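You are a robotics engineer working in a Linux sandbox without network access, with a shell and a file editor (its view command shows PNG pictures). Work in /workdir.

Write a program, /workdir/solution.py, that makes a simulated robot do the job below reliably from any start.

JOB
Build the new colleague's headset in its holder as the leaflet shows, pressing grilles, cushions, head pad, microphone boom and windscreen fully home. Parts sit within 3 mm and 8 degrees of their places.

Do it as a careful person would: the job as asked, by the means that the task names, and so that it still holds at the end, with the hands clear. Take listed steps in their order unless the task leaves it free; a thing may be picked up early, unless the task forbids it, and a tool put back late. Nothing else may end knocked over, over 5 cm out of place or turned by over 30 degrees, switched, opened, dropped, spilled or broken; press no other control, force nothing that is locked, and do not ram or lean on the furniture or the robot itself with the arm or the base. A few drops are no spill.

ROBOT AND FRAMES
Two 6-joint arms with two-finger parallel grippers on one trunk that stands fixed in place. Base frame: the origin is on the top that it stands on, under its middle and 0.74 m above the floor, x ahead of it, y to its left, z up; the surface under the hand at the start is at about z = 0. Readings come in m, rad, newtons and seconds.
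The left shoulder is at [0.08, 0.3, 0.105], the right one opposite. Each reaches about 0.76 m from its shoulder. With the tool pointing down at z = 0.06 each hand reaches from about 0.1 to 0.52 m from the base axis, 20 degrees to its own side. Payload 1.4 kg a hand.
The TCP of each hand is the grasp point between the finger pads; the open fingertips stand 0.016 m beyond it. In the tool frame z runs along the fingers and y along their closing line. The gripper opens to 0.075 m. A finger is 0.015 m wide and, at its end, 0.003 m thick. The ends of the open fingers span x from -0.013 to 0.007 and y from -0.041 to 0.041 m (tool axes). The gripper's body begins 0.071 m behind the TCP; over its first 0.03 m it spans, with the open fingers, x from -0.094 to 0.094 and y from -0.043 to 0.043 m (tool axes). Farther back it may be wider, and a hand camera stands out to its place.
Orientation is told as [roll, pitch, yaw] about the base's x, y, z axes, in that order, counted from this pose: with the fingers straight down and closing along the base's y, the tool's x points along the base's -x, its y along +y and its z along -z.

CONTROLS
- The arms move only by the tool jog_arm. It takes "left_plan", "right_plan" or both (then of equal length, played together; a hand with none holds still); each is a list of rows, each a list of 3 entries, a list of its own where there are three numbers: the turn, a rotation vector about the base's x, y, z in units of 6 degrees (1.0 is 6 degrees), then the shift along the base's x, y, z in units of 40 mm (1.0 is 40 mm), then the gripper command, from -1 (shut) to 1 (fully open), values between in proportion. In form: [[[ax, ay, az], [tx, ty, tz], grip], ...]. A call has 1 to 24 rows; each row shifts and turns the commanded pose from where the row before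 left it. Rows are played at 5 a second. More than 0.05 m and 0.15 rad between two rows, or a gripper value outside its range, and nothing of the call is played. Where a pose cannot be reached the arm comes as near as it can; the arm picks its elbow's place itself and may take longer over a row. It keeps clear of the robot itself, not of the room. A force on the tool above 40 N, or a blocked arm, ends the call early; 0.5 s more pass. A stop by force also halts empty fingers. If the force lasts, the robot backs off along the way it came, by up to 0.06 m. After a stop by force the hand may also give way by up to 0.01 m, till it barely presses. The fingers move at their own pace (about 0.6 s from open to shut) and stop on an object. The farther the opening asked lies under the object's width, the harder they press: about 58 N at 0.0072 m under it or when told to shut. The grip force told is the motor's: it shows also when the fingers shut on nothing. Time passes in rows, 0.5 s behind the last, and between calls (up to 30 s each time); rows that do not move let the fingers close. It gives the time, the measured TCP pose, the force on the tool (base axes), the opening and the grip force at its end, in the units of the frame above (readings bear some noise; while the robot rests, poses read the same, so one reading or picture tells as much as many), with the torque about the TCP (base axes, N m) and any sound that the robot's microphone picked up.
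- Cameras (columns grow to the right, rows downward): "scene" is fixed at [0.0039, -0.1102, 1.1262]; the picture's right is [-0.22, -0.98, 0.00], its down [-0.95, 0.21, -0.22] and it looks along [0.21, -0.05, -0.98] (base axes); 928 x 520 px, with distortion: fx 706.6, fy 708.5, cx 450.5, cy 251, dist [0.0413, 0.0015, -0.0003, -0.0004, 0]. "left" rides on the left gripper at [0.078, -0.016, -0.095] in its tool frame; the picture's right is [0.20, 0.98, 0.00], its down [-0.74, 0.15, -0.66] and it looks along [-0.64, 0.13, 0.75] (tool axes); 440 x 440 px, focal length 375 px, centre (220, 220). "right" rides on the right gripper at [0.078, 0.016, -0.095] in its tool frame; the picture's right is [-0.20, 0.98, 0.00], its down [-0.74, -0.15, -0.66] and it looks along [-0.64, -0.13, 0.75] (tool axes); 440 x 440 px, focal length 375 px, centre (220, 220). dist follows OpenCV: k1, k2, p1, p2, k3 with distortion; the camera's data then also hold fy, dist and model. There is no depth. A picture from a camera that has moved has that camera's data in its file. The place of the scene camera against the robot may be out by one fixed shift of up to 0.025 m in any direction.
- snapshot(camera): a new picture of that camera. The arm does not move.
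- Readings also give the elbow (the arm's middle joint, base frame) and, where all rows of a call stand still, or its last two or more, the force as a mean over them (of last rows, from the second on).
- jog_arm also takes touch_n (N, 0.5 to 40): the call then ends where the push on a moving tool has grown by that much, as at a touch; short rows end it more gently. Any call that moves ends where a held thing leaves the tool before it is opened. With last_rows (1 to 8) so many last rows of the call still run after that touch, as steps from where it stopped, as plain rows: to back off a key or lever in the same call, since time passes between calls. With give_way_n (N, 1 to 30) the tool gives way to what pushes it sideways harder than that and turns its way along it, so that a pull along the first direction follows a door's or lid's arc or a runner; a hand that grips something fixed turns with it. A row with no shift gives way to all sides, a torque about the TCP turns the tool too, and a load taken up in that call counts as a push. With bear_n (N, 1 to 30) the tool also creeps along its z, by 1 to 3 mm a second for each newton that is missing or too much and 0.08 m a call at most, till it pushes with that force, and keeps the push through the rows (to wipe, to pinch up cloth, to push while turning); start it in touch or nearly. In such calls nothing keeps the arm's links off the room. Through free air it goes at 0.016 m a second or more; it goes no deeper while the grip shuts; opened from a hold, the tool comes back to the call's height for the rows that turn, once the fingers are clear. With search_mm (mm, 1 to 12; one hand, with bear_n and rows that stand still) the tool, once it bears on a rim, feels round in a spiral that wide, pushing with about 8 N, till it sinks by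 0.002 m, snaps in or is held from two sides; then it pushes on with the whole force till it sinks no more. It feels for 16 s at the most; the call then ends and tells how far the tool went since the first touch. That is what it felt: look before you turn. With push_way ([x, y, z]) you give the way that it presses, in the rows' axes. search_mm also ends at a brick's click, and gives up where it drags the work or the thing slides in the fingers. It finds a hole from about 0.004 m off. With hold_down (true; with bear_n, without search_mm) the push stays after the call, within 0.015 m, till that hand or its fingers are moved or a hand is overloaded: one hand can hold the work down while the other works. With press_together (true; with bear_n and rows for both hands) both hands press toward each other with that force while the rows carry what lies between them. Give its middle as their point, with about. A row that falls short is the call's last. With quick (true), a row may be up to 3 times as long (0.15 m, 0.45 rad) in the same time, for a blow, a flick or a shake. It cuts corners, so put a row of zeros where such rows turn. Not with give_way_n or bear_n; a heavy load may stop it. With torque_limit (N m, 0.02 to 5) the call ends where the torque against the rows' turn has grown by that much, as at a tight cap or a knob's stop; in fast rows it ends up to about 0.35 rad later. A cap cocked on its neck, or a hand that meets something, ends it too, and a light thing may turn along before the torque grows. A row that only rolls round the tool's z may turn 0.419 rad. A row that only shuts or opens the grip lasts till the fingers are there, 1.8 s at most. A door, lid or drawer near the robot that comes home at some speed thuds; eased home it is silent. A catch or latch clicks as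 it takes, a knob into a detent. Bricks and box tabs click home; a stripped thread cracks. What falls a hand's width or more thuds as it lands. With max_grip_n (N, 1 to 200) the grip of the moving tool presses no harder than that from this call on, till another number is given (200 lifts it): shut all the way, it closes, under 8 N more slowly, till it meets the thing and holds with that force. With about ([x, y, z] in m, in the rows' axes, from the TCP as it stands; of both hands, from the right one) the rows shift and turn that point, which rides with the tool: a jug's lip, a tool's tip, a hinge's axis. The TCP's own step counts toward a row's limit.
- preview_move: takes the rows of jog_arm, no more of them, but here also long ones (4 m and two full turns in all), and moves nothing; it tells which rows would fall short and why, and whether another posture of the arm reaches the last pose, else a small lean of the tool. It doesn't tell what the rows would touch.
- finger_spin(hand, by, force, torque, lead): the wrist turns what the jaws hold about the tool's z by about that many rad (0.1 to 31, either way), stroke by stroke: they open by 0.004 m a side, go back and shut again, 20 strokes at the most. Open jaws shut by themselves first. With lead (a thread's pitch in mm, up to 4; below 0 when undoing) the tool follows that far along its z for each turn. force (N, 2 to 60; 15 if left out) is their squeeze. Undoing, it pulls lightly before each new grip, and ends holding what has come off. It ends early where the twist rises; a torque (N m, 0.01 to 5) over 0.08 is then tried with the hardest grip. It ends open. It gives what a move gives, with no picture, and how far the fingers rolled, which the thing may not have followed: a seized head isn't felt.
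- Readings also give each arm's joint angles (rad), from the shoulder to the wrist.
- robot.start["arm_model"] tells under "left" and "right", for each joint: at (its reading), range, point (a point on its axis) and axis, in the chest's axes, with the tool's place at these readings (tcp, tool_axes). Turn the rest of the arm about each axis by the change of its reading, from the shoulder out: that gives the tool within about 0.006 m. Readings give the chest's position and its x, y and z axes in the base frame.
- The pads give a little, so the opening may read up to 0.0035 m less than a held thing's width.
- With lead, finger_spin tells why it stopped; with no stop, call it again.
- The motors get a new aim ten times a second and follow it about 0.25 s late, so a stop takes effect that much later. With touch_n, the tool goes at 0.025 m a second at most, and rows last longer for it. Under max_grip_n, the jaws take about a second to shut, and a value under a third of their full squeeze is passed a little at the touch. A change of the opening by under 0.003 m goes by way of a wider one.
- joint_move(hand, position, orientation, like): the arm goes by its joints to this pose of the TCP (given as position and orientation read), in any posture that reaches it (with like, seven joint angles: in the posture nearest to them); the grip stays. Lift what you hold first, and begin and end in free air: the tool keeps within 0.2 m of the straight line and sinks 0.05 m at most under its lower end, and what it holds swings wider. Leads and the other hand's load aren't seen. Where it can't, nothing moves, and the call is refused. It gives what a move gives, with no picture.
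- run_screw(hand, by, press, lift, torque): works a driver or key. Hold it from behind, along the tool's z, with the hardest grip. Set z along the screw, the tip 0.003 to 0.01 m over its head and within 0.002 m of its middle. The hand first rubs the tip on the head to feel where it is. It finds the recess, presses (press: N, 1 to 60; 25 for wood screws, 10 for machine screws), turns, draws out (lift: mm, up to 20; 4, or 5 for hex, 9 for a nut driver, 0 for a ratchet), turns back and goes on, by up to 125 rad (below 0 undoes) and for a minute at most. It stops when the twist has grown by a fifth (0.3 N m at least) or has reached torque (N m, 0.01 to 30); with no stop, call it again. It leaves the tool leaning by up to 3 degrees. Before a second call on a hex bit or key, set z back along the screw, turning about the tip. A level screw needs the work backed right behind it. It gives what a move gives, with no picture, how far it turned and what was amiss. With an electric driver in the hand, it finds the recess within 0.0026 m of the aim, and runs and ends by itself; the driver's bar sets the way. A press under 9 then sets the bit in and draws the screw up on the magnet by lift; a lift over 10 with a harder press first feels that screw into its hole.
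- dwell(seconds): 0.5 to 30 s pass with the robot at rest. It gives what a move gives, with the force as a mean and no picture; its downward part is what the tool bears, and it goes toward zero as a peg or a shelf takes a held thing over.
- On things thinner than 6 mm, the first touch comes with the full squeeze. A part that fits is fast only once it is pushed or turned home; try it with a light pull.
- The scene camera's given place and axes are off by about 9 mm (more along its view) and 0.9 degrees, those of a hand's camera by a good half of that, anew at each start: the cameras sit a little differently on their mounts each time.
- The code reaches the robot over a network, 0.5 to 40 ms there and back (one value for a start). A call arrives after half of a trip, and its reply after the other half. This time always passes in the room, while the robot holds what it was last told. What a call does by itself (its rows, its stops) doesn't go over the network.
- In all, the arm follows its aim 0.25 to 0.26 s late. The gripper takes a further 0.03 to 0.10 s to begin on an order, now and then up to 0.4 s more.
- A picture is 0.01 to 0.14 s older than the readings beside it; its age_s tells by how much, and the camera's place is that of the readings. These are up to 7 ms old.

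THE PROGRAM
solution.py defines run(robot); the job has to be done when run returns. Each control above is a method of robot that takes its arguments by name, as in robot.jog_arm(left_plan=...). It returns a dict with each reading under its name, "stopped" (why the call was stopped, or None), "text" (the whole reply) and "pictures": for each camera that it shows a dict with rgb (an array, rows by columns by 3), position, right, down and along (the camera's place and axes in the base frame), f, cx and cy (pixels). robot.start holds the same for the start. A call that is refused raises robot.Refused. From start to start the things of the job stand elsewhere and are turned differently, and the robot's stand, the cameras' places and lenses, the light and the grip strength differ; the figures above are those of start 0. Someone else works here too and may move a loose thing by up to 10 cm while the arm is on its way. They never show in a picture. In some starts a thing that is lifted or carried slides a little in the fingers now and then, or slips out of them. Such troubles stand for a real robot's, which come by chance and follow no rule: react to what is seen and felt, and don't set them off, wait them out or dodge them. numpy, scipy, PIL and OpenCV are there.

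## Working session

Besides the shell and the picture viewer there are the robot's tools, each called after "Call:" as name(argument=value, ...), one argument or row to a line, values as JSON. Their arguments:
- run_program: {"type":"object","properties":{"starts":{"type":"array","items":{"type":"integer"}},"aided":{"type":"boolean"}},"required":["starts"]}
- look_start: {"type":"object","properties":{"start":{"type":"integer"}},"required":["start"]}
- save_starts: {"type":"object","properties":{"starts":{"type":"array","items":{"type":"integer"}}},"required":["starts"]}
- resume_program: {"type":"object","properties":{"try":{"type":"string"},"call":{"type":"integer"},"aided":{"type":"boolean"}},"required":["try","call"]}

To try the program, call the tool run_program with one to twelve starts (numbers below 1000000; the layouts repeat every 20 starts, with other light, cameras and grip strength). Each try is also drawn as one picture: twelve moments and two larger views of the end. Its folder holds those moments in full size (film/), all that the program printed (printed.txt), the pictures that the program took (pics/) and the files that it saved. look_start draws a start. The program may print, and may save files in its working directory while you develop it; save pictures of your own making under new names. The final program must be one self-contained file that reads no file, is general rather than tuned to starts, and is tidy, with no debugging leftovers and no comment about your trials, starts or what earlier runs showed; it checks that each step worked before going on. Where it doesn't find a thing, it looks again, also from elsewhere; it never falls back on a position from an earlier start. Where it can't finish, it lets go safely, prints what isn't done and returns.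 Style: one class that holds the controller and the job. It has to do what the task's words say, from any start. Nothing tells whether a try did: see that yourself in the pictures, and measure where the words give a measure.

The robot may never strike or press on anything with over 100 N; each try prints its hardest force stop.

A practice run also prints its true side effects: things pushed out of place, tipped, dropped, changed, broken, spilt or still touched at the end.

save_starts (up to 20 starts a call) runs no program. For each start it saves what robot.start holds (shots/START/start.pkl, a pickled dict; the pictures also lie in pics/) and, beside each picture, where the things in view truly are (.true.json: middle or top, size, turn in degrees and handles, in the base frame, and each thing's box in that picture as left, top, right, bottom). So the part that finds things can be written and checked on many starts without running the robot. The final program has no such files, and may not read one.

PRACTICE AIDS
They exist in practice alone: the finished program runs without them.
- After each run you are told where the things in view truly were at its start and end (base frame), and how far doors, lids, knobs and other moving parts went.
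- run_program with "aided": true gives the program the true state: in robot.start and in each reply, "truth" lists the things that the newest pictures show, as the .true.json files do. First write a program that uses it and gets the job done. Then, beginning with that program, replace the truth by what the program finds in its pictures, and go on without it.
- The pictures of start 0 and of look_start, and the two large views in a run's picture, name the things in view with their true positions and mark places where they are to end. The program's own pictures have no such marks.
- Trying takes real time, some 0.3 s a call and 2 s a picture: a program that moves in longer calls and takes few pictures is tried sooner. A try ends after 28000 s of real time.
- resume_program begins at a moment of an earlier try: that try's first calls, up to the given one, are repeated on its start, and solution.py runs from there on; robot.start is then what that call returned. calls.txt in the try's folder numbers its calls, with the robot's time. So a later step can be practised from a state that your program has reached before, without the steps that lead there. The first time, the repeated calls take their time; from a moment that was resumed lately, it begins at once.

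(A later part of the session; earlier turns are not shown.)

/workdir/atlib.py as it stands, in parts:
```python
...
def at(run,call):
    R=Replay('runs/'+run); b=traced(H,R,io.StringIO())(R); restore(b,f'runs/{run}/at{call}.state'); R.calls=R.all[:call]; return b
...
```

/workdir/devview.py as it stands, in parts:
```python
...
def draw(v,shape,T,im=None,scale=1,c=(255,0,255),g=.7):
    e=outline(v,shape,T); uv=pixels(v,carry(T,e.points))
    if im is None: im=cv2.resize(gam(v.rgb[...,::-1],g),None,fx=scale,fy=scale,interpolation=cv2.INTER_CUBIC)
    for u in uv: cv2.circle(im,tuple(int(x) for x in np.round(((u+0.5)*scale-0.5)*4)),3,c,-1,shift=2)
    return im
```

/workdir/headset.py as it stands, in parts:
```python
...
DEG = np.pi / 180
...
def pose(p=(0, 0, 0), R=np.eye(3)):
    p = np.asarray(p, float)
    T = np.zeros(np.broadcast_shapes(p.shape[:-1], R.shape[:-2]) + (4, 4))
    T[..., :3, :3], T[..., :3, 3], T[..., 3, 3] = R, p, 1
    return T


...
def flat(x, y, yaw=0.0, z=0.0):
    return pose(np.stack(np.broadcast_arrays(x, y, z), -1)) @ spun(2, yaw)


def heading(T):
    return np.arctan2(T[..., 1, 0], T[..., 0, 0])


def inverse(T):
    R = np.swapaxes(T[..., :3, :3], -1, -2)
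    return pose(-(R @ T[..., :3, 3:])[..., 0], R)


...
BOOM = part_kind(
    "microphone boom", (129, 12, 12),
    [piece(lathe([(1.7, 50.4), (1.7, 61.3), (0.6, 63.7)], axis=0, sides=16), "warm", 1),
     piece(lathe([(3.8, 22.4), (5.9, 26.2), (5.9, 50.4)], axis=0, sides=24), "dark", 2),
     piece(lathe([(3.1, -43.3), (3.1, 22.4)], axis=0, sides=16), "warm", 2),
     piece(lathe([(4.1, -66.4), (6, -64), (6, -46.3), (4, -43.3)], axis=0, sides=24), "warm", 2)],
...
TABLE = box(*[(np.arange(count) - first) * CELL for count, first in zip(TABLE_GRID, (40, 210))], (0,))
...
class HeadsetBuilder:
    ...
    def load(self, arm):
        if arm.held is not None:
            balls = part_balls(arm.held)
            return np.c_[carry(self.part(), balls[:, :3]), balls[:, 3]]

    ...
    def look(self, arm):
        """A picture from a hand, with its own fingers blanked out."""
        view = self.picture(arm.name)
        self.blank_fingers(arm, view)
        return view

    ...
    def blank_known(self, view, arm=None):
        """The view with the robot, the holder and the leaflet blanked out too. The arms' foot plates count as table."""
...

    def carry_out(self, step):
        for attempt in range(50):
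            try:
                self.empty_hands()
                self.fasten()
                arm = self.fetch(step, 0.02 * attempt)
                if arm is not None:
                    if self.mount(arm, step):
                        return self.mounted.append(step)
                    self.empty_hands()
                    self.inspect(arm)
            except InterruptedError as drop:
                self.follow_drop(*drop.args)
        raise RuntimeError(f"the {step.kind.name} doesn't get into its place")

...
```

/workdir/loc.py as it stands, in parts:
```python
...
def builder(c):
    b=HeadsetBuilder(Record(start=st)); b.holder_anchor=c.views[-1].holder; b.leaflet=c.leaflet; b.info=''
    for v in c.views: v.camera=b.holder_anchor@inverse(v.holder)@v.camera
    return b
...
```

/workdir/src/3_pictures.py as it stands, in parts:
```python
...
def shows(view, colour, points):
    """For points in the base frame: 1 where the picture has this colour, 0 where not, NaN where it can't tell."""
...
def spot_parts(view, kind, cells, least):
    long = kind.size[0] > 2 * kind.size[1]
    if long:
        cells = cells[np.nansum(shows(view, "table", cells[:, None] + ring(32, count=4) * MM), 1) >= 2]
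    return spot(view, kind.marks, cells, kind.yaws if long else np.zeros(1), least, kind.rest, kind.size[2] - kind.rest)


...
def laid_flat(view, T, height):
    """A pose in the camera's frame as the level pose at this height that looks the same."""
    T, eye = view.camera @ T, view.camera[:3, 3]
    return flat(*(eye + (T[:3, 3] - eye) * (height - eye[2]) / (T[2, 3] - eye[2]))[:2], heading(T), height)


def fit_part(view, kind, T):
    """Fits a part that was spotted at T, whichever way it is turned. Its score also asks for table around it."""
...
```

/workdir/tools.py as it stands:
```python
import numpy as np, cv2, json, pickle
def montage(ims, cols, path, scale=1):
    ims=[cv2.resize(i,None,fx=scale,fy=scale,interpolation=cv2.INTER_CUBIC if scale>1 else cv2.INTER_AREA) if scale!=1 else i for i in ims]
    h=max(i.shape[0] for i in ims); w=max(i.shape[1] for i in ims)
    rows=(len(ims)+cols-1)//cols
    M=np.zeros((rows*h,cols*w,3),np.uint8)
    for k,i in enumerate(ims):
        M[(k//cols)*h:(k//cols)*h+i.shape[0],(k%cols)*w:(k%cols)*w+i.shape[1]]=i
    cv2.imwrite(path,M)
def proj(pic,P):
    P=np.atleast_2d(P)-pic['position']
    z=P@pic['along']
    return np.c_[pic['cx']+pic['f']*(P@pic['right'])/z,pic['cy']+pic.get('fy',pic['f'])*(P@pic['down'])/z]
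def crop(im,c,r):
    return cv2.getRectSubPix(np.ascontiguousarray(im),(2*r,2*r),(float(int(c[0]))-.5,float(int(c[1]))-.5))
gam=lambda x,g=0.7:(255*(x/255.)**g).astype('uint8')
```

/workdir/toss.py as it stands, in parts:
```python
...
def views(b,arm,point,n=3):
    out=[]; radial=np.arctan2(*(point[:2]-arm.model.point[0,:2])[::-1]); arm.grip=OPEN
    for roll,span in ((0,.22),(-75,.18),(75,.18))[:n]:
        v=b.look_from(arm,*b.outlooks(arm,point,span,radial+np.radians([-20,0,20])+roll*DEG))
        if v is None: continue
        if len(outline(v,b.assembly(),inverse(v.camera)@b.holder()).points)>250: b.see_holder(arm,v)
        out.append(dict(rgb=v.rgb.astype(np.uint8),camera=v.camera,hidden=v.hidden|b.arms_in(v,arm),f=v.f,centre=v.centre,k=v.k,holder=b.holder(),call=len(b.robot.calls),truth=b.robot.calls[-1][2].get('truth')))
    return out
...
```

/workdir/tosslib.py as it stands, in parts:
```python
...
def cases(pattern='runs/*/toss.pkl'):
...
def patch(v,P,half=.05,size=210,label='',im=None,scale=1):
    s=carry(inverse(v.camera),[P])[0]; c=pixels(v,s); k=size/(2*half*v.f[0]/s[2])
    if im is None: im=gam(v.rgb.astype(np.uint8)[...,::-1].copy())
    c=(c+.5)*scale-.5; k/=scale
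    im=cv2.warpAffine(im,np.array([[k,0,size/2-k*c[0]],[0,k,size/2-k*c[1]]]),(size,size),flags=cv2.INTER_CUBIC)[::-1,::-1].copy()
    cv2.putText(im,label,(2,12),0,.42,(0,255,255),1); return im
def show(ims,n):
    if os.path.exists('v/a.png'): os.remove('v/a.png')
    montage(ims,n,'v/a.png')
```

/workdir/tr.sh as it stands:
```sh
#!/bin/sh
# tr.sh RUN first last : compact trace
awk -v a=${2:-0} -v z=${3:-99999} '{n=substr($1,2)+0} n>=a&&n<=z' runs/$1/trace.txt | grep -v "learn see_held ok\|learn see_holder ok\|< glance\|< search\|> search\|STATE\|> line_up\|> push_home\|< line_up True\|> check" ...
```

```bash
cd /workdir && for r in 29 13 25; do echo "== $r"; grep -E "^\[[0-9]+\] > (search|glance|drag|pick|put_down|mount|carry_out|inspect|poke)" runs/039_start$r/trace.txt | sed -e 's/\] > /:/; s/\[//; s/  */ /g; s/carry_out/\nCO/; s/right/R/; s/left/L/' | awk '{printf "%s %s| ", $1,$2} /CO/{printf "\n"}' | sed -e 's/search |/s/g; s/glance |/g/g' | cut -c1-900; done; sed -n '/^\[63[0-9]\]/,/^\[66[0-9]\]/p' runs/039_start13/trace.txt | cut -c1-150 | head -50
```

```text
== 29
16: | CO radio| 
16:pick L| 32:mount L| 82: | CO battery| 
82:g 87:drag battery| 100:g 103:pick L| 121:mount L| 135: | CO speaker| 
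135:g 138:pick L| 160:mount L| 175: | CO speaker| 
175:g 178:pick L| 194:mount L| 221: | CO grille| 
221:g 224:drag grille| 240:g 243:pick L| 263:mount L| 291: | CO grille| 
291:g 294:g 314:pick R| 332:mount R| 358: | CO cushion| 
358:pick L| 381:mount L| 405: | CO cushion| 
405:pick L| 426:mount L| 465: | CO head| 
465:pick L| 483:mount L| 483:put_down L| 493:inspect L| 496:pick L| 517:mount L| 550: | CO microphone| 
550:pick L| 554:pick L| 557:g 563:g 569:pick L| 572:g 576:drag microphone| 580:g 583:drag microphone| 587:g 591:drag microphone| 595:g 598:drag microphone| 602:g 606:drag microphone| 610:g 613:drag microphone| 616:g 619:drag microphone| 623:g 627:drag microphone| 631:g 635:drag microphone| 638:g 641:drag microphone| 645:g 649:drag microphone| 653:g 657:drag microphone| 661:g 665:pick L| 669:g 673:drag microphone| 676:g 679:pick L| 683:g 687:drag microphone| 691:g 694:drag microphone| 698:g 701:drag microphone| 705:g 709:drag microphone| 712:g 715:drag microphone| 719:g 723:drag microphone| 727:g 731:drag microphone| 735:g 739:drag microphone| 743:g 747:drag microphone| 750:g 753:drag microphone| 757:g 760:drag microphone| 764:g 768:drag microphone| 772:g 775:drag microphone| 779:g 783:drag microphone| 786:g 789:drag microphone| 793:g 797:drag microphone| 801:g 804:drag microphone| 808:g 
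992:pick L| 1012:mount L| 
== 13
16: | CO radio| 
16:g 19:pick L| 52:put_down L| 60:pick R| 80:mount R| 122: | CO battery| 
122:g 125:pick R| 139:mount R| 170: | CO speaker| 
170:pick R| 190:mount R| 208: | CO speaker| 
208:g 211:pick R| 227:mount R| 241: | CO grille| 
241:g 248:g 255:s 255:g 260:pick R| 263:pick R| 266:pick R| 286:mount R| 312: | CO grille| 
312:g 315:g 319:s 319:g 325:g 330:g 337:pick R| 358:mount R| 375: | CO cushion| 
375:g 378:pick R| 396:mount R| 420: | CO cushion| 
420:g 423:pick R| 446:mount R| 468: | CO head| 
468:g 472:pick R| 489:put_down R| 499:pick R| 521:mount R| 545: | CO microphone| 
545:pick L| 565:mount L| 566:put_down L| 575:inspect L| 579:pick L| 598:mount L| 652:inspect L| 655:g 661:pick R| 664:g 667:pick R| 670:g 673:pick R| 677:g 682:g 687:pick R| 690:g 693:drag microphone| 709:g 712:pick R| 715:g 719:pick R| 723:g 726:pick R| 729:g 732:pick R| 735:g 738:drag microphone| 742:g 745:drag microphone| 755:g 758:drag microphone| 761:g 764:drag microphone| 774:g 777:drag microphone| 787:g 790:drag microphone| 800:g 803:drag microphone| 815:g 818:pick R| 821:g 825:pick R| 829:g 833:drag microphone| 836:g 839:drag microphone| 843:g 846:drag microphone| 856:g 859:drag microphone| 870:g 873:drag microphone| 877:g 880:drag microphone| 890:g 893:drag microphone| 904:g 907:drag microphone| 917:g 920:drag microphone| 931:g 934:drag microphone| 946:g 949:pick R| 964:put_down R| 973:pick L| 996:mount L| 1031: | CO windscreen| 
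1031:drag windscreen| 1051:g 1054:pick R| 1077:put_down R| 1087:pick R| 1108:mount R| 
== 25
16: | CO radio| 
16:g 19:drag radio| 35:g 38:pick L| 59:pick L| 77:put_down L| 86:pick L| 106:mount L| 154: | CO battery| 
154:g 157:s 157:g 161:s 161:g 181:g 186:pick L| 201:mount L| 227: | CO speaker| 
227:pick L| 245:mount L| 266: | CO speaker| 
266:drag speaker| 283:g 286:pick L| 309:put_down L| 318:pick L| 338:mount L| 357: | CO grille| 
357:pick L| 373:mount L| 391: | CO grille| 
391:pick L| 407:mount L| 427: | CO cushion| 
427:pick L| 450:mount L| 474: | CO cushion| 
474:s 474:g 479:g 483:s 483:g 488:g 492:g 495:s 495:g 503:g 507:g 510:s 510:g 515:pick R| 535:mount R| 571: | CO head| 
571:pick L| 592:mount L| 614: | CO microphone| 
614:g 617:g 623:s 623:g 631:g 634:g 640:s 640:g 646:g 651:g 657:s 657:g 661:g 667:g 675:s 675:g 683:g 688:drag microphone| 705:g 711:g 718:pick L| 733:mount L| 812:put_down L| 821:inspect L| 825:pick L| 845:mount L| 876: | CO windscreen| 
876:drag windscreen| 892:g 895:pick L| 914:mount L| 
[630]   learn see_held ok sup 0.71 n 42 surp 0 [ 0.   0.   0.  -0.2 -0.   0.1]
[630]   learn see_holder ok sup 0.72 n 162 surp 0 [ 0.3 -0.1 -0.2  0.   0.5 -0.1]
[630]   work True [-14.1   1.1  -2.6   3.3 -14.3   0.2] w 10.3
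[632]   learn see_held ok sup 0.70 n 43 surp 0 [ 0.   0.   0.  -0.3 -0.   0.1]
[632]   learn see_holder ok sup 0.71 n 175 surp 0 [-0.   0.1 -0.   0.2 -0.1  0.2]
[632]   work True [-13.9  -1.8  -0.8  -4.   -6.8   6.8] w 10.3
[634]   learn see_held ok sup 0.70 n 45 surp 0 [ 0.   0.   0.  -0.3  0.1 -0. ]
[634]   learn see_holder ok sup 0.72 n 161 surp 0 [ 0.1 -0.3 -0.2  0.2  0.1 -0.6]
[634]   work True [-15.7   1.1  -1.7  -1.6 -13.6   7.9] w 10.3
[636]   learn see_held ok sup 0.71 n 44 surp 0 [ 0.   0.   0.  -0.2  0.   0. ]
[636]   learn see_holder ok sup 0.71 n 178 surp 0 [ 0.2  0.5 -0.  -0.3  0.1  1. ]
[636]   work True [-14.   -2.1  -1.5  -7.5 -12.4   6.2] w 10.3
[638]   learn see_held ok sup 0.70 n 49 surp 0 [ 0.  -0.   0.   0.3  0.2  0. ]
[638]   learn see_holder ok sup 0.76 n 163 surp 0 [-0.1  0.3  0.   0.1 -0.7  0.5]
[638]   work True [-15.6  -1.2   1.2   0.5  -1.4   5.5] w 10.3
[638] < line_up True
[638] > push_home left microphone boom
[639]   press 0 F [ 0.7 -2.   0. ]
[640]   learn see_held ok sup 0.43 n 50 surp 0 [-0.  -0.   0.  -0.3 -0.  -0.1]
[640]   learn see_holder ok sup 0.63 n 166 surp 1 [ 0.8  0.4 -0.3 -0.7  2.   0.4]
[640]   work True [-8.5  1.5 -6.9  9.7  7.  -3. ] w 10.3
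[640] < push_home False
[643]   learn see_held ok sup 0.58 n 37 surp 0 [-0.  -0.   0.  -0.4 -0.2  0.1]
[644]   BACK False stayed 0.06 came 0.64 moved 4.6 w 10.3
[647]   BACK True stayed 0.16 came 0.04 moved 6.1 w 14.3
[649]   learn see_holder ok sup 0.49 n 253 surp 2 [-0.1  2.3  0.9 -1.7 -0.4  2. ]
[649]   CHECK False microphone boom 0.05 [ 3.8 -0.1  0. ]
[651]   learn see_part NO sup 0.05 n 35 surp 0 [  0.3   0.    0.1  -4.1 -13.7  14.4]
[652] < mount False
[652] > inspect left
[655]   learn see_holder ok sup 0.66 n 610 surp 0 [-0.4 -0.5 -0.6  0.   1.2 -2. ]
[655] < inspect None
[655] > glance 
[661] < glance None
```

```bash
cd /workdir && cat pics.py | head -30; ./tr.sh 039_start29 550 600 | cut -c1-160 | head -60; ./tr.sh 039_start29 800 1032 | grep -E "^\[[0-9]+\] [<>]" | grep -v glance | tr '\n' '|' | cut -c1-2500
```

```text
"""python3 pics.py RUN half call call...: the hand pictures at or after these calls, turned upright, cropped round the fingertips."""
import pickle,sys,os
from devrun import piclist
from tools import *
f=sys.argv[1]; h=int(sys.argv[2]); st,c=pickle.load(open(f+'/calls.pkl','rb')); P=piclist(f,c); ks=sorted(P); ims=[]
for k in sys.argv[3:]:
    k=min([j for j in ks if j>=int(k)] or [ks[-1]]); im=gam(cv2.imread(P[k]))
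    if 'scene' not in P[k]: im=im[::-1,::-1]; y=min(245,440-h); im=im[y-h:y+h,220-h:220+h]
    im=cv2.resize(im,(330,330),interpolation=cv2.INTER_CUBIC); cv2.putText(im,str(k),(3,14),0,.5,(0,255,0),1); ims.append(im)
if os.path.exists('v/a.png'): os.remove('v/a.png')
montage(ims,min(4,len(ims)),'v/a.png')
[550] CHECK True head pad 0.52 [ 0. -0.4 0. ]
[550] < mount True
[550] < carry_out None
[550] > carry_out microphone boom
[550] > pick left microphone boom
[554] < pick False
[554] > pick left microphone boom
[557] < pick False
glance [557] [563]
[569] > pick left microphone boom
[572] < pick False
glance [572]
[576] > drag microphone boom
[580] < drag None
glance [580]
[583] > drag microphone boom
[587] < drag None
glance [587]
[591] > drag microphone boom
[595] < drag None
glance [595]
[598] > drag microphone boom
[801] < drag None|[804] > drag microphone boom|[808] < drag None|[812] > drag microphone boom|[815] < drag None|[818] > drag microphone boom|[822] < drag None|[825] > drag microphone boom|[829] < drag None|[833] > drag microphone boom|[837] < drag None|[841] > drag microphone boom|[844] < drag None|[847] > drag microphone boom|[851] < drag None|[851] > pick left microphone boom|[854] < pick False|[871] > pick left microphone boom|[875] < pick False|[878] > drag microphone boom|[881] < drag None|[885] > drag microphone boom|[902] < drag None|[931] > pick left microphone boom|[935] < pick False|[939] > pick left microphone boom|[962] < pick True|[962] > mount left microphone boom|[986] < push_home True|[992] < mount True|[992] < carry_out None|[992] > carry_out windscreen|[992] > pick left windscreen|[1012] < pick True|[1012] > mount left windscreen|[1024] < push_home True|[1030] < mount True|[1030] < carry_out None|
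```

```bash
cd /workdir && rm -f v/a.png; python3 pics.py runs/039_start29 220 552 554 557 563 569 572 576 579 583 586 590 594
```

```text
(no output)
```

View /workdir/v/a.png

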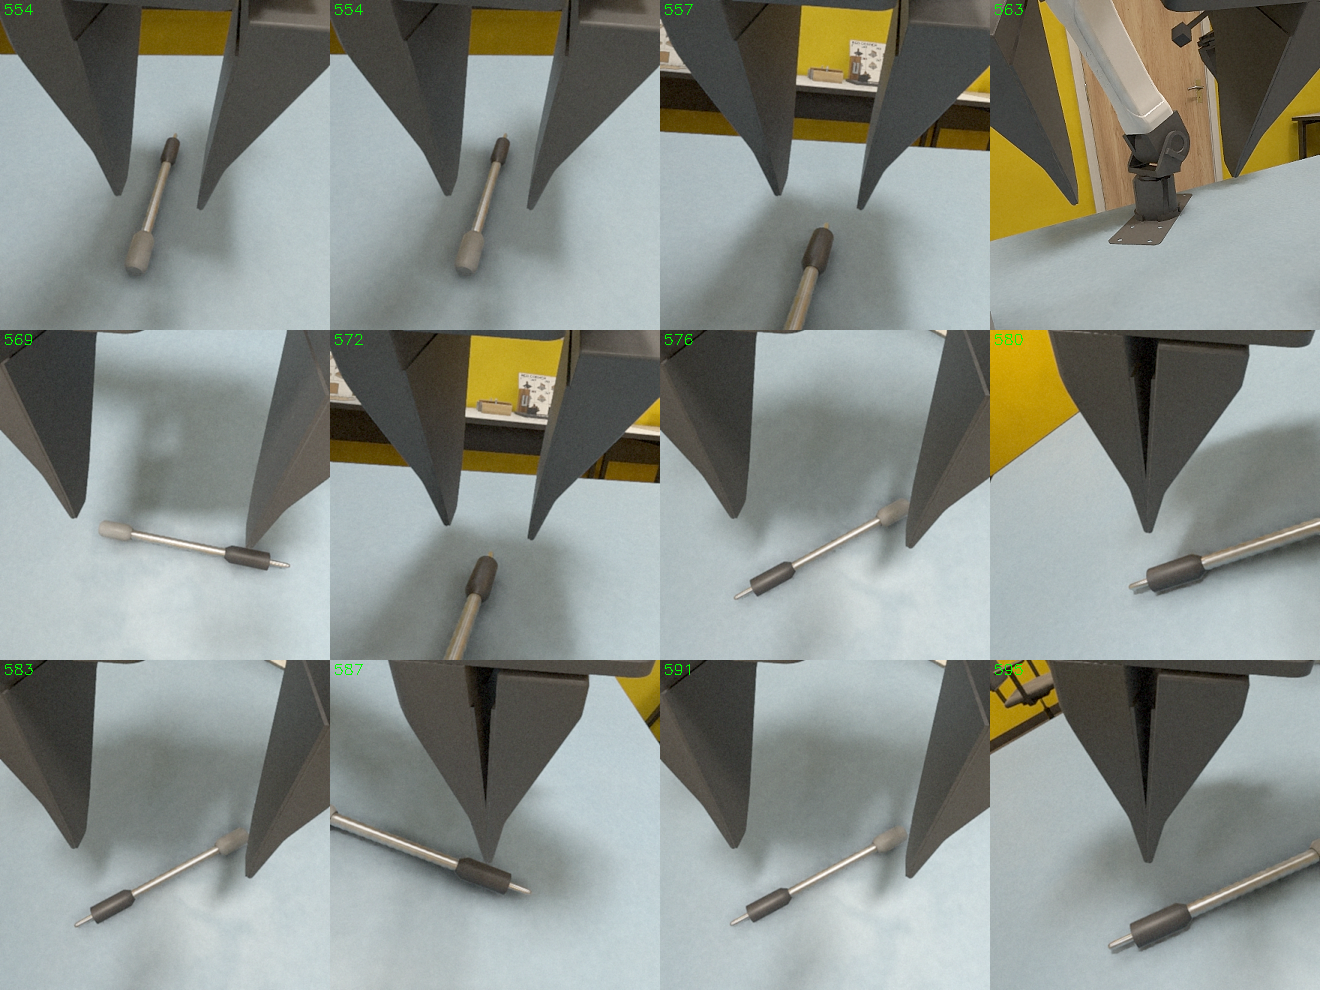

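```bash
cd /workdir && cat atlib.py; cat devview.py | head -50; cat ed.py; rm -f v/a.png; python3 pics.py runs/039_start13 220 638 640 643 644 647 649 655 661 664 670 693 696 700 709 738 742
```

```text
from devrun import *
from devview import *
import headset as H, io, os
def at(run,call):
    R=Replay('runs/'+run); b=traced(H,R,io.StringIO())(R); restore(b,f'runs/{run}/at{call}.state'); R.calls=R.all[:call]; return b
if __name__=='__main__':
    b=at('033_start29',68); arm=b.arms[0]
    v=b.look(arm); v=b.blank_known(v,arm)
    table = shows(v, "table", TABLE); seen=~np.isnan(table)
    sp=spot_parts(v,BATTERY,TABLE[seen],0.01); print([(T[:3,3],s) for T,s in sp])
    for T,s in sp[:2]:
        f=fit_part(v,BATTERY,T); print(f.support,f.score,f.shown,f.count)
    im=classes(v); im[v.hidden]//=2
    if os.path.exists('v/a.png'): os.remove('v/a.png')
    cv2.imwrite('v/a.png',np.hstack([gam(v.rgb.astype(np.uint8)[...,::-1].copy()),im]))
from headset import *
import pickle,json,time
from tools import montage,gam,crop
np.set_printoptions(precision=3,suppress=True,linewidth=200)
NAMES={'radio board':BOARD,'headset battery':BATTERY,'speaker':SPEAKER,'speaker grille':GRILLE,'ear cushion':CUSHION,'head pad':PAD,'microphone boom':BOOM,'foam windscreen':WINDSCREEN}
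def classes(v):
    C=colours(v); im=np.full(v.rgb.shape,(255,0,255),np.uint8)
    for n,c in (('pale',(180,230,255)),('grey',(170,170,170)),('table',(230,200,160)),('dark',(0,0,0)),('green',(0,200,0)),('blue',(255,0,0)),('orange',(0,140,255)),('red',(0,0,220))): im[C[n]]=c
    return im
def label(im,v,T,text,c=(0,255,255)):
    u=pixels(v,carry(inverse(v.camera),[T[:3,3]]))[0].astype(int); cv2.putText(im,text,(int(u[0]),int(u[1])),0,.4,c,1)
def draw(v,shape,T,im=None,scale=1,c=(255,0,255),g=.7):
    e=outline(v,shape,T); uv=pixels(v,carry(T,e.points))
    if im is None: im=cv2.resize(gam(v.rgb[...,::-1],g),None,fx=scale,fy=scale,interpolation=cv2.INTER_CUBIC)
    for u in uv: cv2.circle(im,tuple(int(x) for x in np.round(((u+0.5)*scale-0.5)*4)),3,c,-1,shift=2)
    return im
import glob
def P(f): return glob.glob("/workdir/src/%s*"%f)[0]
def sub(f,a,b):
    s=open(P(f)).read(); assert s.count(a)==1,(f,s.count(a),a); open(P(f),'w').write(s.replace(a,b))
def span(f,a,b,new):
    s=open(P(f)).read(); i=s.index(a); j=s.index(b,i) if b else len(s); open(P(f),'w').write(s[:i]+new+s[j:])
```

View /workdir/v/a.png

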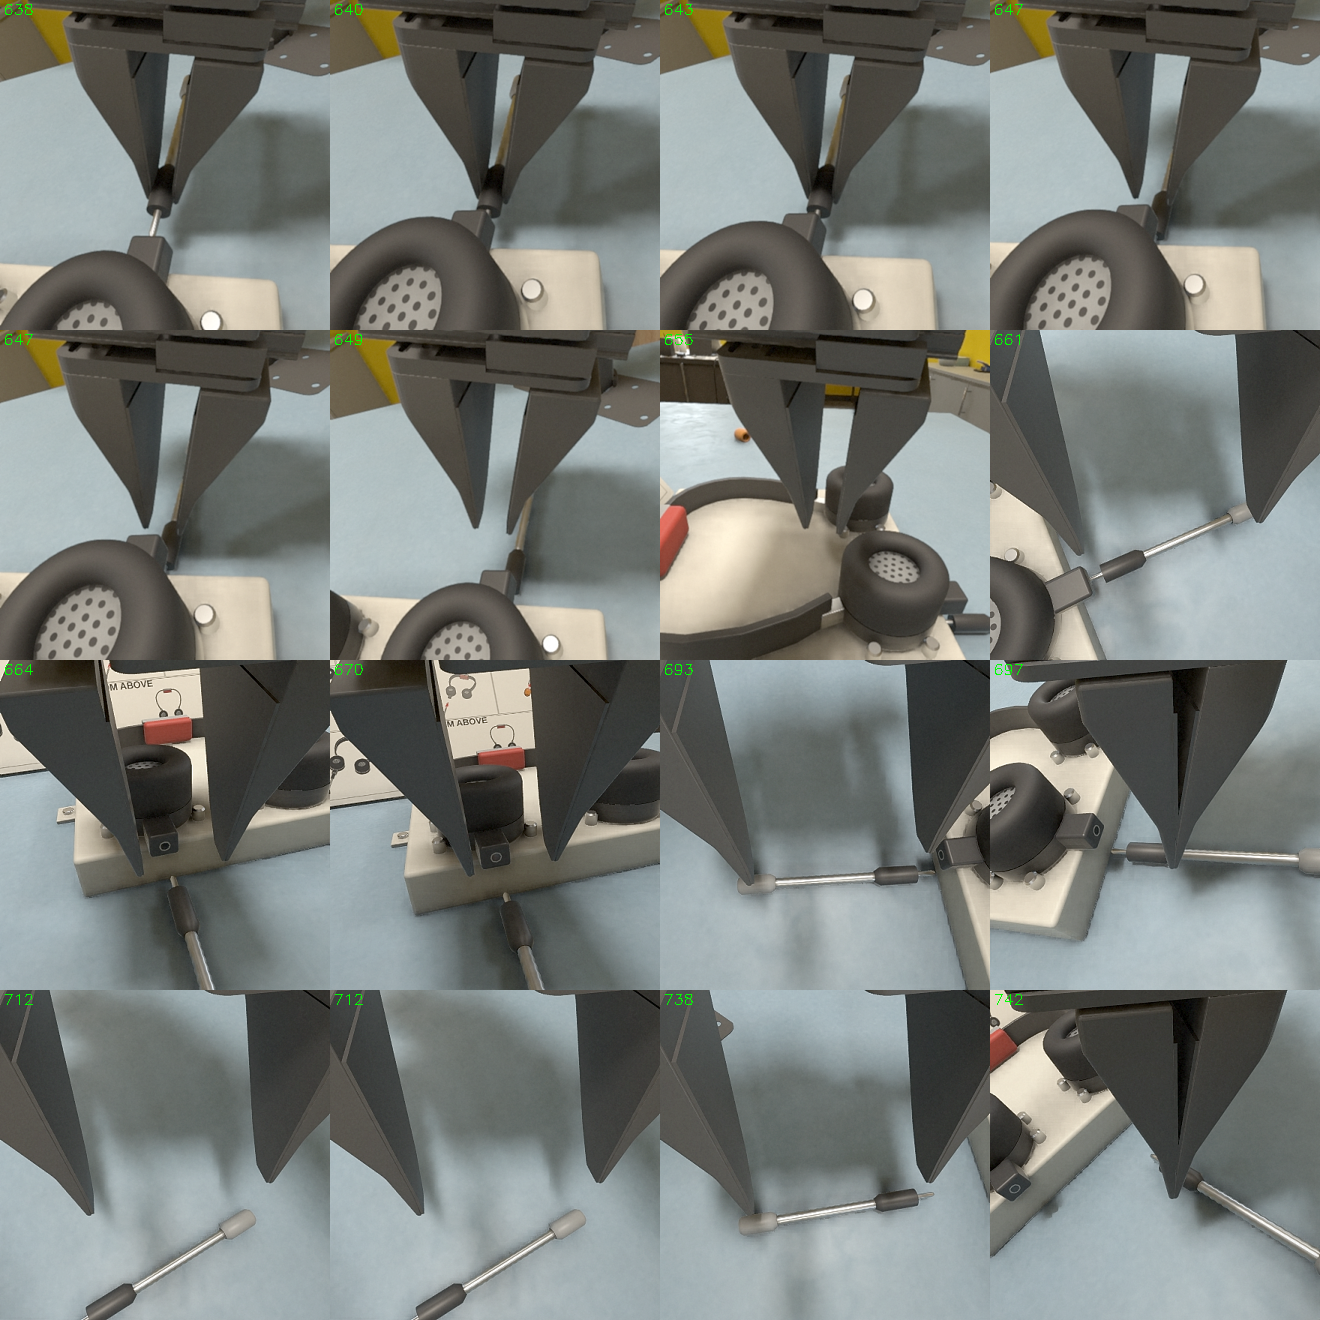

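```bash
cd /workdir && cat mkstate.py; (python3 mkstate.py 039_start29 553 556 571 579 586 594 > /tmp/m1.txt 2>&1 &); timeout 570 python3 mkstate.py 039_start13 663 669 672 689 714 741 2>&1 | tail -3; cat /tmp/m1.txt; ls runs/039_start29/at* runs/039_start13/at*
```

```text
"""python3 mkstate.py RUN call...: replays a try with the code it ran and saves the builder's state before the call after these."""
import sys,io,os,importlib.util
folder='/workdir/runs/'+sys.argv[1]; calls=sorted(map(int,sys.argv[2:]))
spec=importlib.util.spec_from_file_location('headset',folder+'/headset_used.py'); H=importlib.util.module_from_spec(spec); sys.modules['headset']=H; spec.loader.exec_module(H)
from devrun import *
class R2(Replay):
    def __getattr__(s,name):
        f=Replay.__getattr__(s,name)
        def g(**kw):
            if len(s.calls) in calls: dump(s.b,folder+'/at%d'%len(s.calls))
            if len(s.calls)>=calls[-1]: raise SystemExit
            return f(**kw)
        return g
R=R2(folder); os.chdir('/tmp'); R.b=traced(H,R,io.StringIO())(R)
R.b.build()
if len(R.calls) in calls: dump(R.b,folder+'/at%d'%len(R.calls))
state /workdir/runs/039_start13/at689 at call 689
state /workdir/runs/039_start13/at714 at call 714
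state /workdir/runs/039_start13/at741 at call 741
state /workdir/runs/039_start29/at553 at call 553
state /workdir/runs/039_start29/at556 at call 556
state /workdir/runs/039_start29/at571 at call 571
state /workdir/runs/039_start29/at579 at call 579
state /workdir/runs/039_start29/at586 at call 586
state /workdir/runs/039_start29/at594 at call 594
runs/039_start13/at663.state
runs/039_start13/at669.state
runs/039_start13/at672.state
runs/039_start13/at689.state
runs/039_start13/at714.state
runs/039_start13/at741.state
runs/039_start29/at553.state
runs/039_start29/at556.state
runs/039_start29/at571.state
runs/039_start29/at579.state
runs/039_start29/at586.state
runs/039_start29/at594.state
```

```bash
cd /workdir && cat > /tmp/h.py <<'E'
import sys; sys.path.insert(0,'/workdir')
from atlib import *
ims=[]
for run,calls,a in (('039_start29',(553,556,571,579,586,594),0),('039_start13',(663,669,672,689,714,741),1)):
  for c in calls:
    b=at(run,c); arm=b.arms[a]
    # previous sure pose: replay lost it; use the last hint-free record
    v=b.look(arm); vb=b.blank_known(v,arm)
    table = shows(vb, "table", TABLE); seen=~np.isnan(table)
    sp=spot_parts(vb,BOOM,TABLE[seen],0.05); print(c,[(T[:2,3],round(heading(T),2),round(s,2)) for T,s in sp[:3]],[(p.pose[:2,3],p.sure) for p in b.loose if p.kind is BOOM])
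    for T,s in sp[:2]:
        f=fit_part(vb,BOOM,T); print('    sup %.2f score %.2f shown %.2f n %d'%(f.support,f.score,f.shown,f.count),laid_flat(vb,f.pose,.006)[:2,3])
    T=flat(.578,.388,(-63+90)*DEG,.006)
E
python3 /tmp/h.py
```

```text
553 [(array([0.573, 0.405]), np.float64(0.5), np.float64(1.0)), (array([0.619, 0.43 ]), np.float64(-2.53), np.float64(0.22)), (array([0.583, 0.458]), np.float64(-1.15), np.float64(0.17))] [(array([0.041, 0.309]), False), (array([0.017, 0.275]), False), (array([0.534, 0.371]), False)]
    sup 0.58 score 0.53 shown 1.00 n 148 [0.571 0.404]
    sup 0.19 score 0.16 shown 1.00 n 94 [0.63  0.438]
556 [(array([0.576, 0.407]), np.float64(0.5), np.float64(0.25)), (array([0.65 , 0.431]), np.float64(-3.05), np.float64(0.24)), (array([0.681, 0.653]), np.float64(0.72), np.float64(0.15))] [(array([0.041, 0.309]), False), (array([0.017, 0.275]), False), (array([0.534, 0.371]), False), (array([0.556, 0.389]), False)]
    sup 0.66 score 0.59 shown 0.55 n 108 [0.572 0.404]
    sup 0.29 score 0.25 shown 1.00 n 125 [0.638 0.44 ]
571 [(array([0.583, 0.405]), np.float64(0.52), np.float64(0.28)), (array([0.623, 0.43 ]), np.float64(-2.53), np.float64(0.19)), (array([0.721, 0.641]), np.float64(2.97), np.float64(0.17))] [(array([0.017, 0.275]), False)]
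    sup 0.62 score 0.55 shown 0.55 n 110 [0.573 0.401]
    sup 0.27 score 0.23 shown 1.00 n 123 [0.638 0.437]
579 [(array([0.594, 0.42 ]), np.float64(-2.71), np.float64(0.43)), (array([0.568, 0.402]), np.float64(0.54), np.float64(0.3)), (array([0.622, 0.184]), np.float64(2.01), np.float64(0.24))] [(array([0.017, 0.275]), False)]
    sup 0.19 score 0.13 shown 0.91 n 228 [0.588 0.42 ]
    sup 0.32 score 0.24 shown 0.73 n 184 [0.568 0.405]
586 [(array([0.579, 0.406]), np.float64(-2.53), np.float64(0.54)), (array([0.531, 0.672]), np.float64(-1.22), np.float64(0.38)), (array([0.623, 0.43 ]), np.float64(-2.53), np.float64(0.33))] [(array([0.017, 0.275]), False)]
    sup 0.18 score 0.11 shown 0.82 n 207 [0.578 0.404]
    sup 0.19 score 0.07 shown 1.00 n 52 [0.529 0.674]
594 [(array([0.574, 0.408]), np.float64(-2.71), np.float64(0.64)), (array([0.61 , 0.428]), np.float64(-2.71), np.float64(0.27)), (array([0.574, 0.175]), np.float64(1.68), np.float64(0.26))] [(array([0.017, 0.275]), False)]
    sup 0.20 score 0.13 shown 0.73 n 209 [0.564 0.403]
    sup 0.08 score 0.06 shown 1.00 n 261 [0.609 0.428]
663 [(array([ 0.277, -0.141]), np.float64(-0.79), np.float64(0.28)), (array([0.326, 0.116]), np.float64(-0.74), np.float64(0.17)), (array([ 0.274, -0.085]), np.float64(-2.18), np.float64(0.16))] [(array([ 0.099, -0.268]), np.False_), (array([ 0.099, -0.297]), np.False_), (array([ 0.1  , -0.341]), np.False_), (array([0.171, 0.279]), False)]
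    sup 0.13 score 0.11 shown 0.07 n 74 [ 0.281 -0.137]
    sup 0.51 score 0.34 shown 0.00 n 18 [0.334 0.116]
669 [(array([0.341, 0.099]), np.float64(-0.74), np.float64(0.22)), (array([ 0.287, -0.156]), np.float64(-0.7), np.float64(0.2)), (array([0.382, 0.064]), np.float64(2.43), np.float64(0.2))] [(array([ 0.099, -0.268]), np.False_), (array([ 0.099, -0.297]), np.False_), (array([ 0.1  , -0.341]), np.False_), (array([0.171, 0.279]), False)]
    sup 0.56 score 0.38 shown 0.00 n 26 [0.346 0.108]
    sup 0.38 score 0.20 shown 0.00 n 32 [ 0.299 -0.153]
672 [(array([ 0.239, -0.19 ]), np.float64(0.76), np.float64(0.66)), (array([ 0.289, -0.143]), np.float64(-2.4), np.float64(0.21)), (array([ 0.285, -0.386]), np.float64(-2.88), np.float64(0.15))] [(array([ 0.099, -0.268]), np.False_), (array([ 0.099, -0.297]), np.False_), (array([ 0.1  , -0.341]), np.False_), (array([0.171, 0.279]), False), (array([ 0.239, -0.191]), False)]
    sup 0.75 score 0.66 shown 0.94 n 178 [ 0.238 -0.192]
    sup 0.52 score 0.40 shown 0.24 n 89 [ 0.291 -0.142]
689 [(array([ 0.277, -0.141]), np.float64(-0.79), np.float64(0.21)), (array([ 0.245, -0.183]), np.float64(0.79), np.float64(0.17)), (array([0.326, 0.115]), np.float64(-0.71), np.float64(0.17))] [(array([ 0.099, -0.268]), np.False_), (array([ 0.099, -0.297]), np.False_), (array([ 0.1  , -0.341]), np.False_)]
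    sup 0.12 score 0.10 shown 0.07 n 74 [ 0.28  -0.137]
    sup 0.53 score 0.46 shown 0.54 n 113 [ 0.24 -0.19]
714 [(array([ 0.266, -0.267]), np.float64(0.92), np.float64(0.24)), (array([ 0.325, -0.243]), np.float64(2.97), np.float64(0.23)), (array([ 0.299, -0.202]), np.float64(-1.92), np.float64(0.19))] [(array([ 0.099, -0.268]), np.False_), (array([ 0.099, -0.297]), np.False_), (array([ 0.1  , -0.341]), np.False_)]
    sup 0.56 score 0.35 shown 0.55 n 123 [ 0.266 -0.268]
    sup 0.04 score 0.03 shown 0.60 n 143 [ 0.325 -0.241]
741 [(array([ 0.275, -0.143]), np.float64(-0.79), np.float64(0.3)), (array([ 0.404, -0.312]), np.float64(-0.15), np.float64(0.26)), (array([ 0.457, -0.3  ]), np.float64(-2.71), np.float64(0.25))] [(array([ 0.099, -0.268]), np.False_), (array([ 0.099, -0.297]), np.False_), (array([ 0.1  , -0.341]), np.False_)]
    sup 0.60 score 0.36 shown 0.00 n 64 [ 0.279 -0.14 ]
    sup 0.26 score 0.13 shown 0.24 n 57 [ 0.404 -0.311]
```

```bash
cd /workdir && (python3 mkstate.py 039_start29 550 569 576 583 591 > /tmp/m1.txt 2>&1 &); timeout 570 python3 mkstate.py 039_start13 661 667 670 687 712 738 2>&1 | tail -1; sleep 20; cat > /tmp/h.py <<'E'
import sys; sys.path.insert(0,'/workdir')
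from atlib import *
ims=[]
for run,calls,a in (('039_start29',zip((550,569,576,583,591),(553,571,579,586,594)),0),('039_start13',zip((661,667,670,687,712,738),(663,669,672,689,714,741)),1)):
  for c0,c in calls:
    P=[p for p in at(run,c0).loose if p.kind is BOOM and p.sure]
    b=at(run,c); arm=b.arms[a]
    v=b.look(arm); vb=b.blank_known(v,arm)
    for p in P:
        f=fit_part(vb,BOOM,p.pose); print(c,p.pose[:2,3],'    sup %.2f score %.2f shown %.2f n %d'%(f.support,f.score,f.shown,f.count),laid_flat(vb,f.pose,.006)[:2,3])
        im=draw(vb,BOOM.shape,f.pose); im=draw(vb,BOOM.shape,inverse(vb.camera)@p.pose,im,c=(0,255,0)); ims.append(cv2.resize(im[::-1,::-1],(330,330)))
if os.path.exists('v/a.png'): os.remove('v/a.png')
montage(ims,4,'v/a.png')
E
python3 /tmp/h.py
```

```text
state /workdir/runs/039_start13/at738 at call 738
553 [0.556 0.389]     sup 0.38 score 0.34 shown 1.00 n 165 [0.557 0.396]
571 [0.572 0.4  ]     sup 0.62 score 0.56 shown 0.55 n 109 [0.572 0.401]
579 [0.572 0.402]     sup 0.31 score 0.23 shown 0.73 n 185 [0.568 0.405]
586 [0.572 0.402]     sup 0.59 score 0.32 shown 0.81 n 198 [0.572 0.403]
594 [0.572 0.402]     sup 0.54 score 0.29 shown 0.82 n 216 [0.572 0.404]
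663 [ 0.237 -0.191]     sup 0.54 score 0.48 shown 0.54 n 109 [ 0.24 -0.19]
669 [ 0.239 -0.191]     sup 0.51 score 0.45 shown 0.45 n 94 [ 0.24 -0.19]
689 [ 0.237 -0.191]     sup 0.54 score 0.47 shown 0.54 n 111 [ 0.24 -0.19]
714 [ 0.264 -0.271]     sup 0.57 score 0.36 shown 0.55 n 122 [ 0.266 -0.268]
741 [ 0.266 -0.269]     sup 0.59 score 0.45 shown 0.40 n 136 [ 0.265 -0.269]
```

View /workdir/v/a.png

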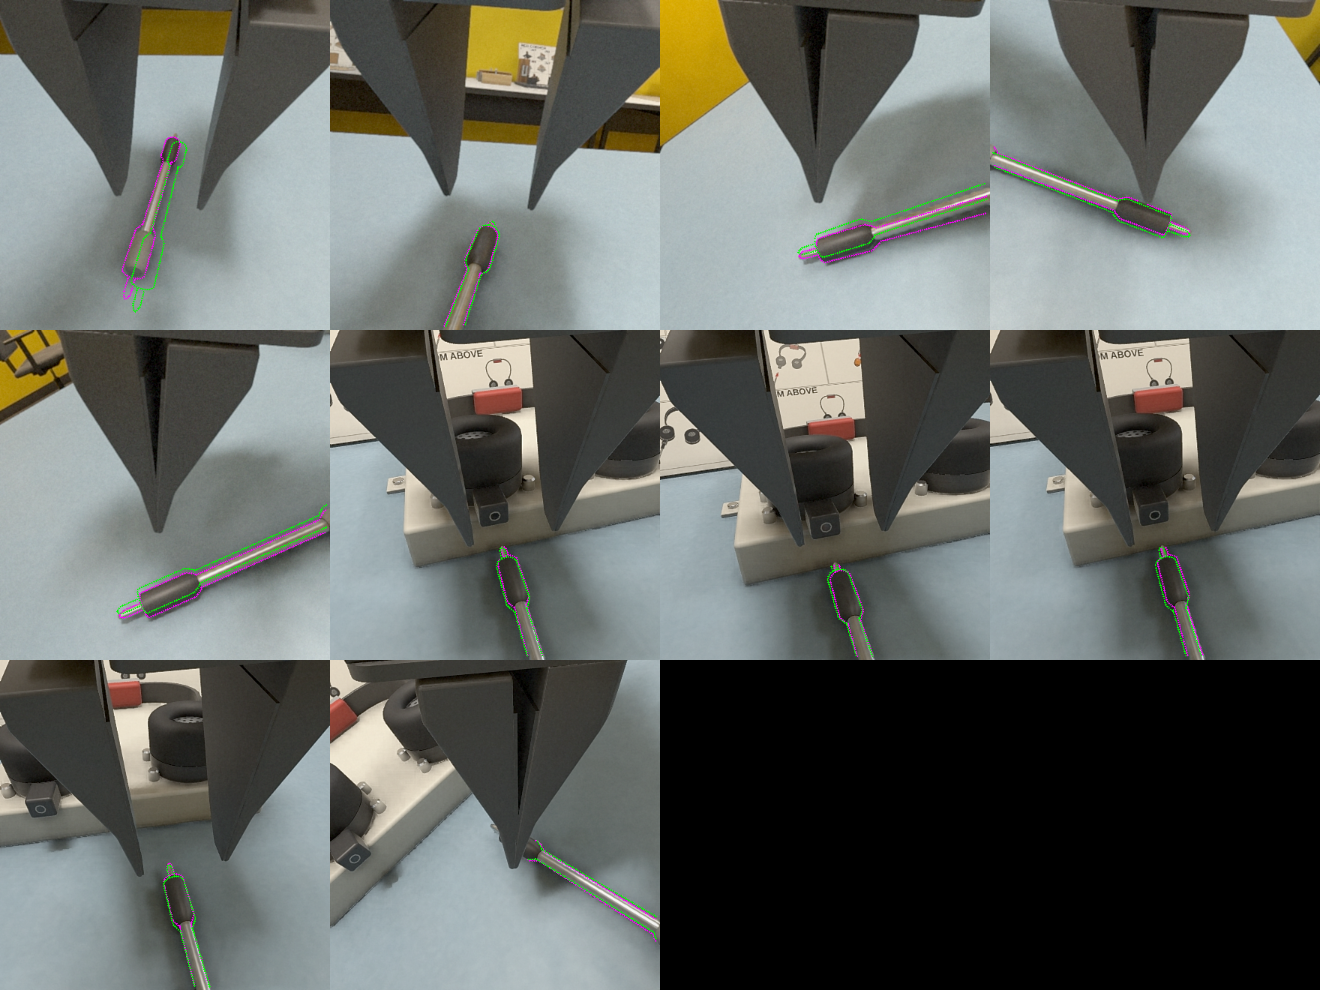

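```bash
cd /workdir && grep -H "DROP" runs/*/trace.txt | grep -v "^runs/03[678]" | sed -e 's/runs\///; s/\/trace.txt//; s/the commanded pose is now the measured one//; s/the held thing left the tool;/LEFT/' | cut -c1-220; cat toss.py
```

```text
027_start17:[300]   DROP battery stopped in row 15 (right hand): LEFT  w 0.0 [ 0.345 -0.135  0.078] inH [0.014 0.016 0.078] 
033_start12:[165]   DROP grille stopped in row 13 (right hand): LEFT  w 20.9 [ 0.271 -0.123  0.076] inH [-0.01   0.07   0.076] 
034_start12:[35]   DROP radio board stopped in row 5 (right hand): LEFT  w 0.0 [ 0.134 -0.105  0.041] inH [-0.145  0.09   0.041] 
034_start12:[56]   DROP radio board stopped in row 16 (right hand): LEFT  w 0.0 [ 0.223 -0.119  0.061] inH [-0.055  0.075  0.061] 
039_start12:[376]   DROP cushion stopped in row 22 (right hand): LEFT  w 26.7 [ 0.321 -0.299  0.076] inH [ 0.037 -0.105  0.076] 
"""Dev only: drops parts and photographs how they lie."""
from devrun import *
from headset import *
def views(b,arm,point,n=3):
    out=[]; radial=np.arctan2(*(point[:2]-arm.model.point[0,:2])[::-1]); arm.grip=OPEN
    for roll,span in ((0,.22),(-75,.18),(75,.18))[:n]:
        v=b.look_from(arm,*b.outlooks(arm,point,span,radial+np.radians([-20,0,20])+roll*DEG))
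        if v is None: continue
        if len(outline(v,b.assembly(),inverse(v.camera)@b.holder()).points)>250: b.see_holder(arm,v)
        out.append(dict(rgb=v.rgb.astype(np.uint8),camera=v.camera,hidden=v.hidden|b.arms_in(v,arm),f=v.f,centre=v.centre,k=v.k,holder=b.holder(),call=len(b.robot.calls),truth=b.robot.calls[-1][2].get('truth')))
    return out
def job(b):
    b.get_bearings(); rng=np.random.default_rng(int(abs(b.robot.start['left_joint angles'][1])*1e6+b.holder()[0,3]*1e6)); data=[]
    order=rng.permutation(11); on=set(order[:4])
    for i in order:
        step=STEPS[i]; kind=step.kind
        try:
            arm=None
            for a in range(6):
                arm=b.fetch(step,0.02*a)
                if arm is not None: break
                b.empty_hands()
            if arm is None: continue
            H=b.holder(); G=inverse(b.part())
            if i in on:
                P=carry(H,[(rng.uniform(-.03,.09),rng.uniform(-.085,.085),.078)])[0]; tilts=np.radians([0])
            else:
                P=b.free_places(kind,arm,b.solids())[0][:3,3]+.06*UP; tilts=np.radians([100,-100,80,-80,65,-65])
            T=(pose(P)@spun(2,np.radians(np.arange(0,360,15)))[:,None]@spun(1,tilts)@G).reshape(-1,4,4)
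            c=b.rate(arm,T,kind.wide,b.solids(),.002,b.load(arm))+np.tile(np.arange(len(tilts))//2,24)*2+.1*b.effort(arm,T)
            if not(np.isfinite(c.min()) and b.travel(arm,T[c.argmin()])): b.empty_hands(); continue
            P=(b.tool(arm)@b.part())[:3,3]; arm.held=None; arm.grip=kind.wide
            b.shift(arm,np.r_[rng.normal(0,.012,2),.005]); b.lift(arm)
            data.append(dict(kind=kind.name,point=P,on=i in on,leaflet=b.leaflet,views=views(b,arm,P*(1,1,0)+(.035 if i in on else .005)*UP)))
            b.loose.append(Record(kind=CUSHION,pose=flat(*P[:2],0,-0.005),score=1,sure=True)); b.shunned.append(b.loose[-1].pose)
            pickle.dump(data,open('toss.pkl','wb'))
        except InterruptedError as e: b.follow_drop(*e.args)
        except RuntimeError as e: print(e); b.empty_hands()
    for arm in b.arms: b.park(arm)
```

```bash
cd /workdir && cat > locshow.py <<'E'
from loc import *
res={**pickle.load(open('/tmp/loc0.pkl','rb')),**pickle.load(open('/tmp/loc1.pkl','rb'))}
ims=[]
for c in cases():
    if not any(a in c.kind.name or a==c.id[4:].replace('/','') or a==c.id.split('/')[1] for a in sys.argv[1:]): continue
    b=builder(c); F=res.get(c.id,[])
    for v in c.views[:3]:
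        im=draw(v,c.kind.shape,inverse(v.camera)@F[0]['pose'],scale=2) if F else None
        ims.append(patch(v,c.true,half=max(.035,c.kind.size[0]*.75),label=c.id.split('/')[1]+(' %.2f up %.1f'%(F[0]['score'],F[0]['pose'][2,2]) if F else ''),im=im,scale=2 if F else 1))
    ims+=[ims[-1]*0]*(3-len(c.views))
show(ims,6)
E
python3 locshow.py cushion
```

```text
(no output)
```

View /workdir/v/a.png

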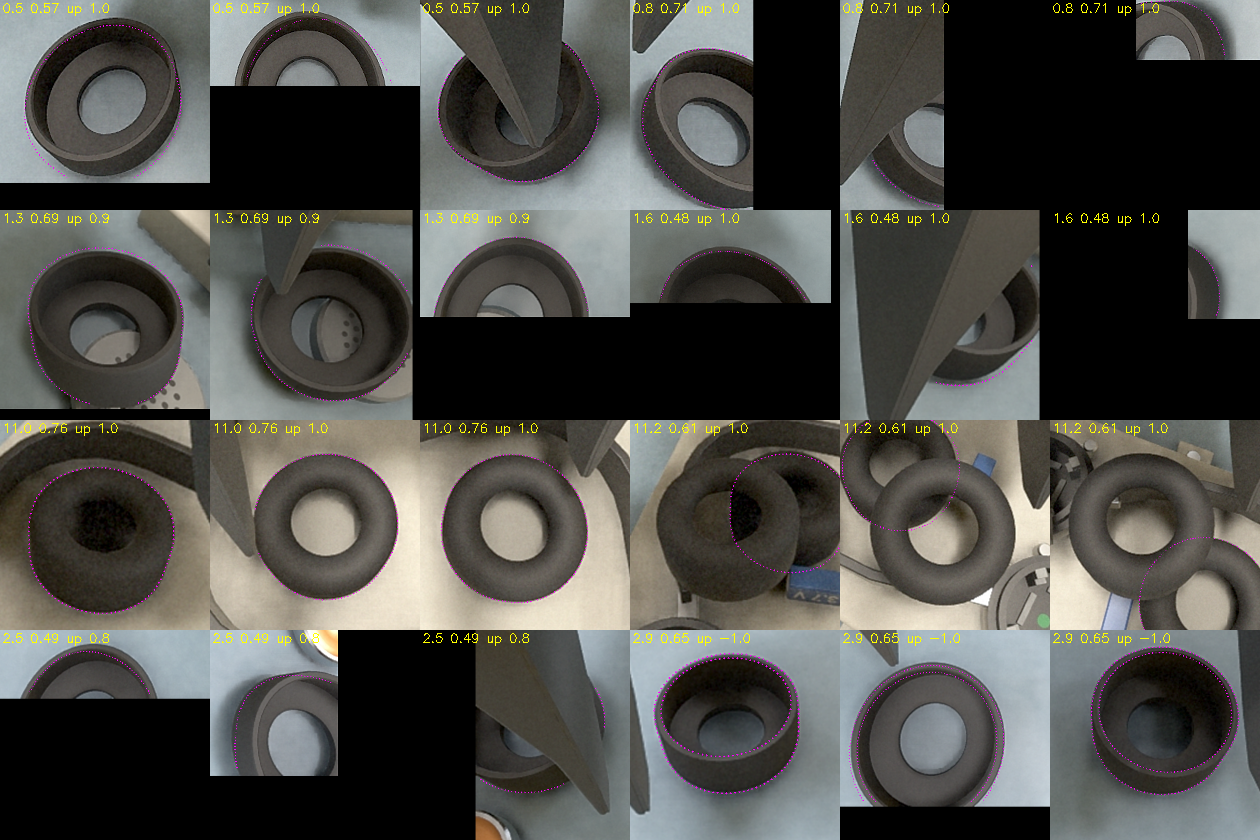

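```bash
cd /workdir && python3 locshow.py battery board pad
```

```text
(no output)
```

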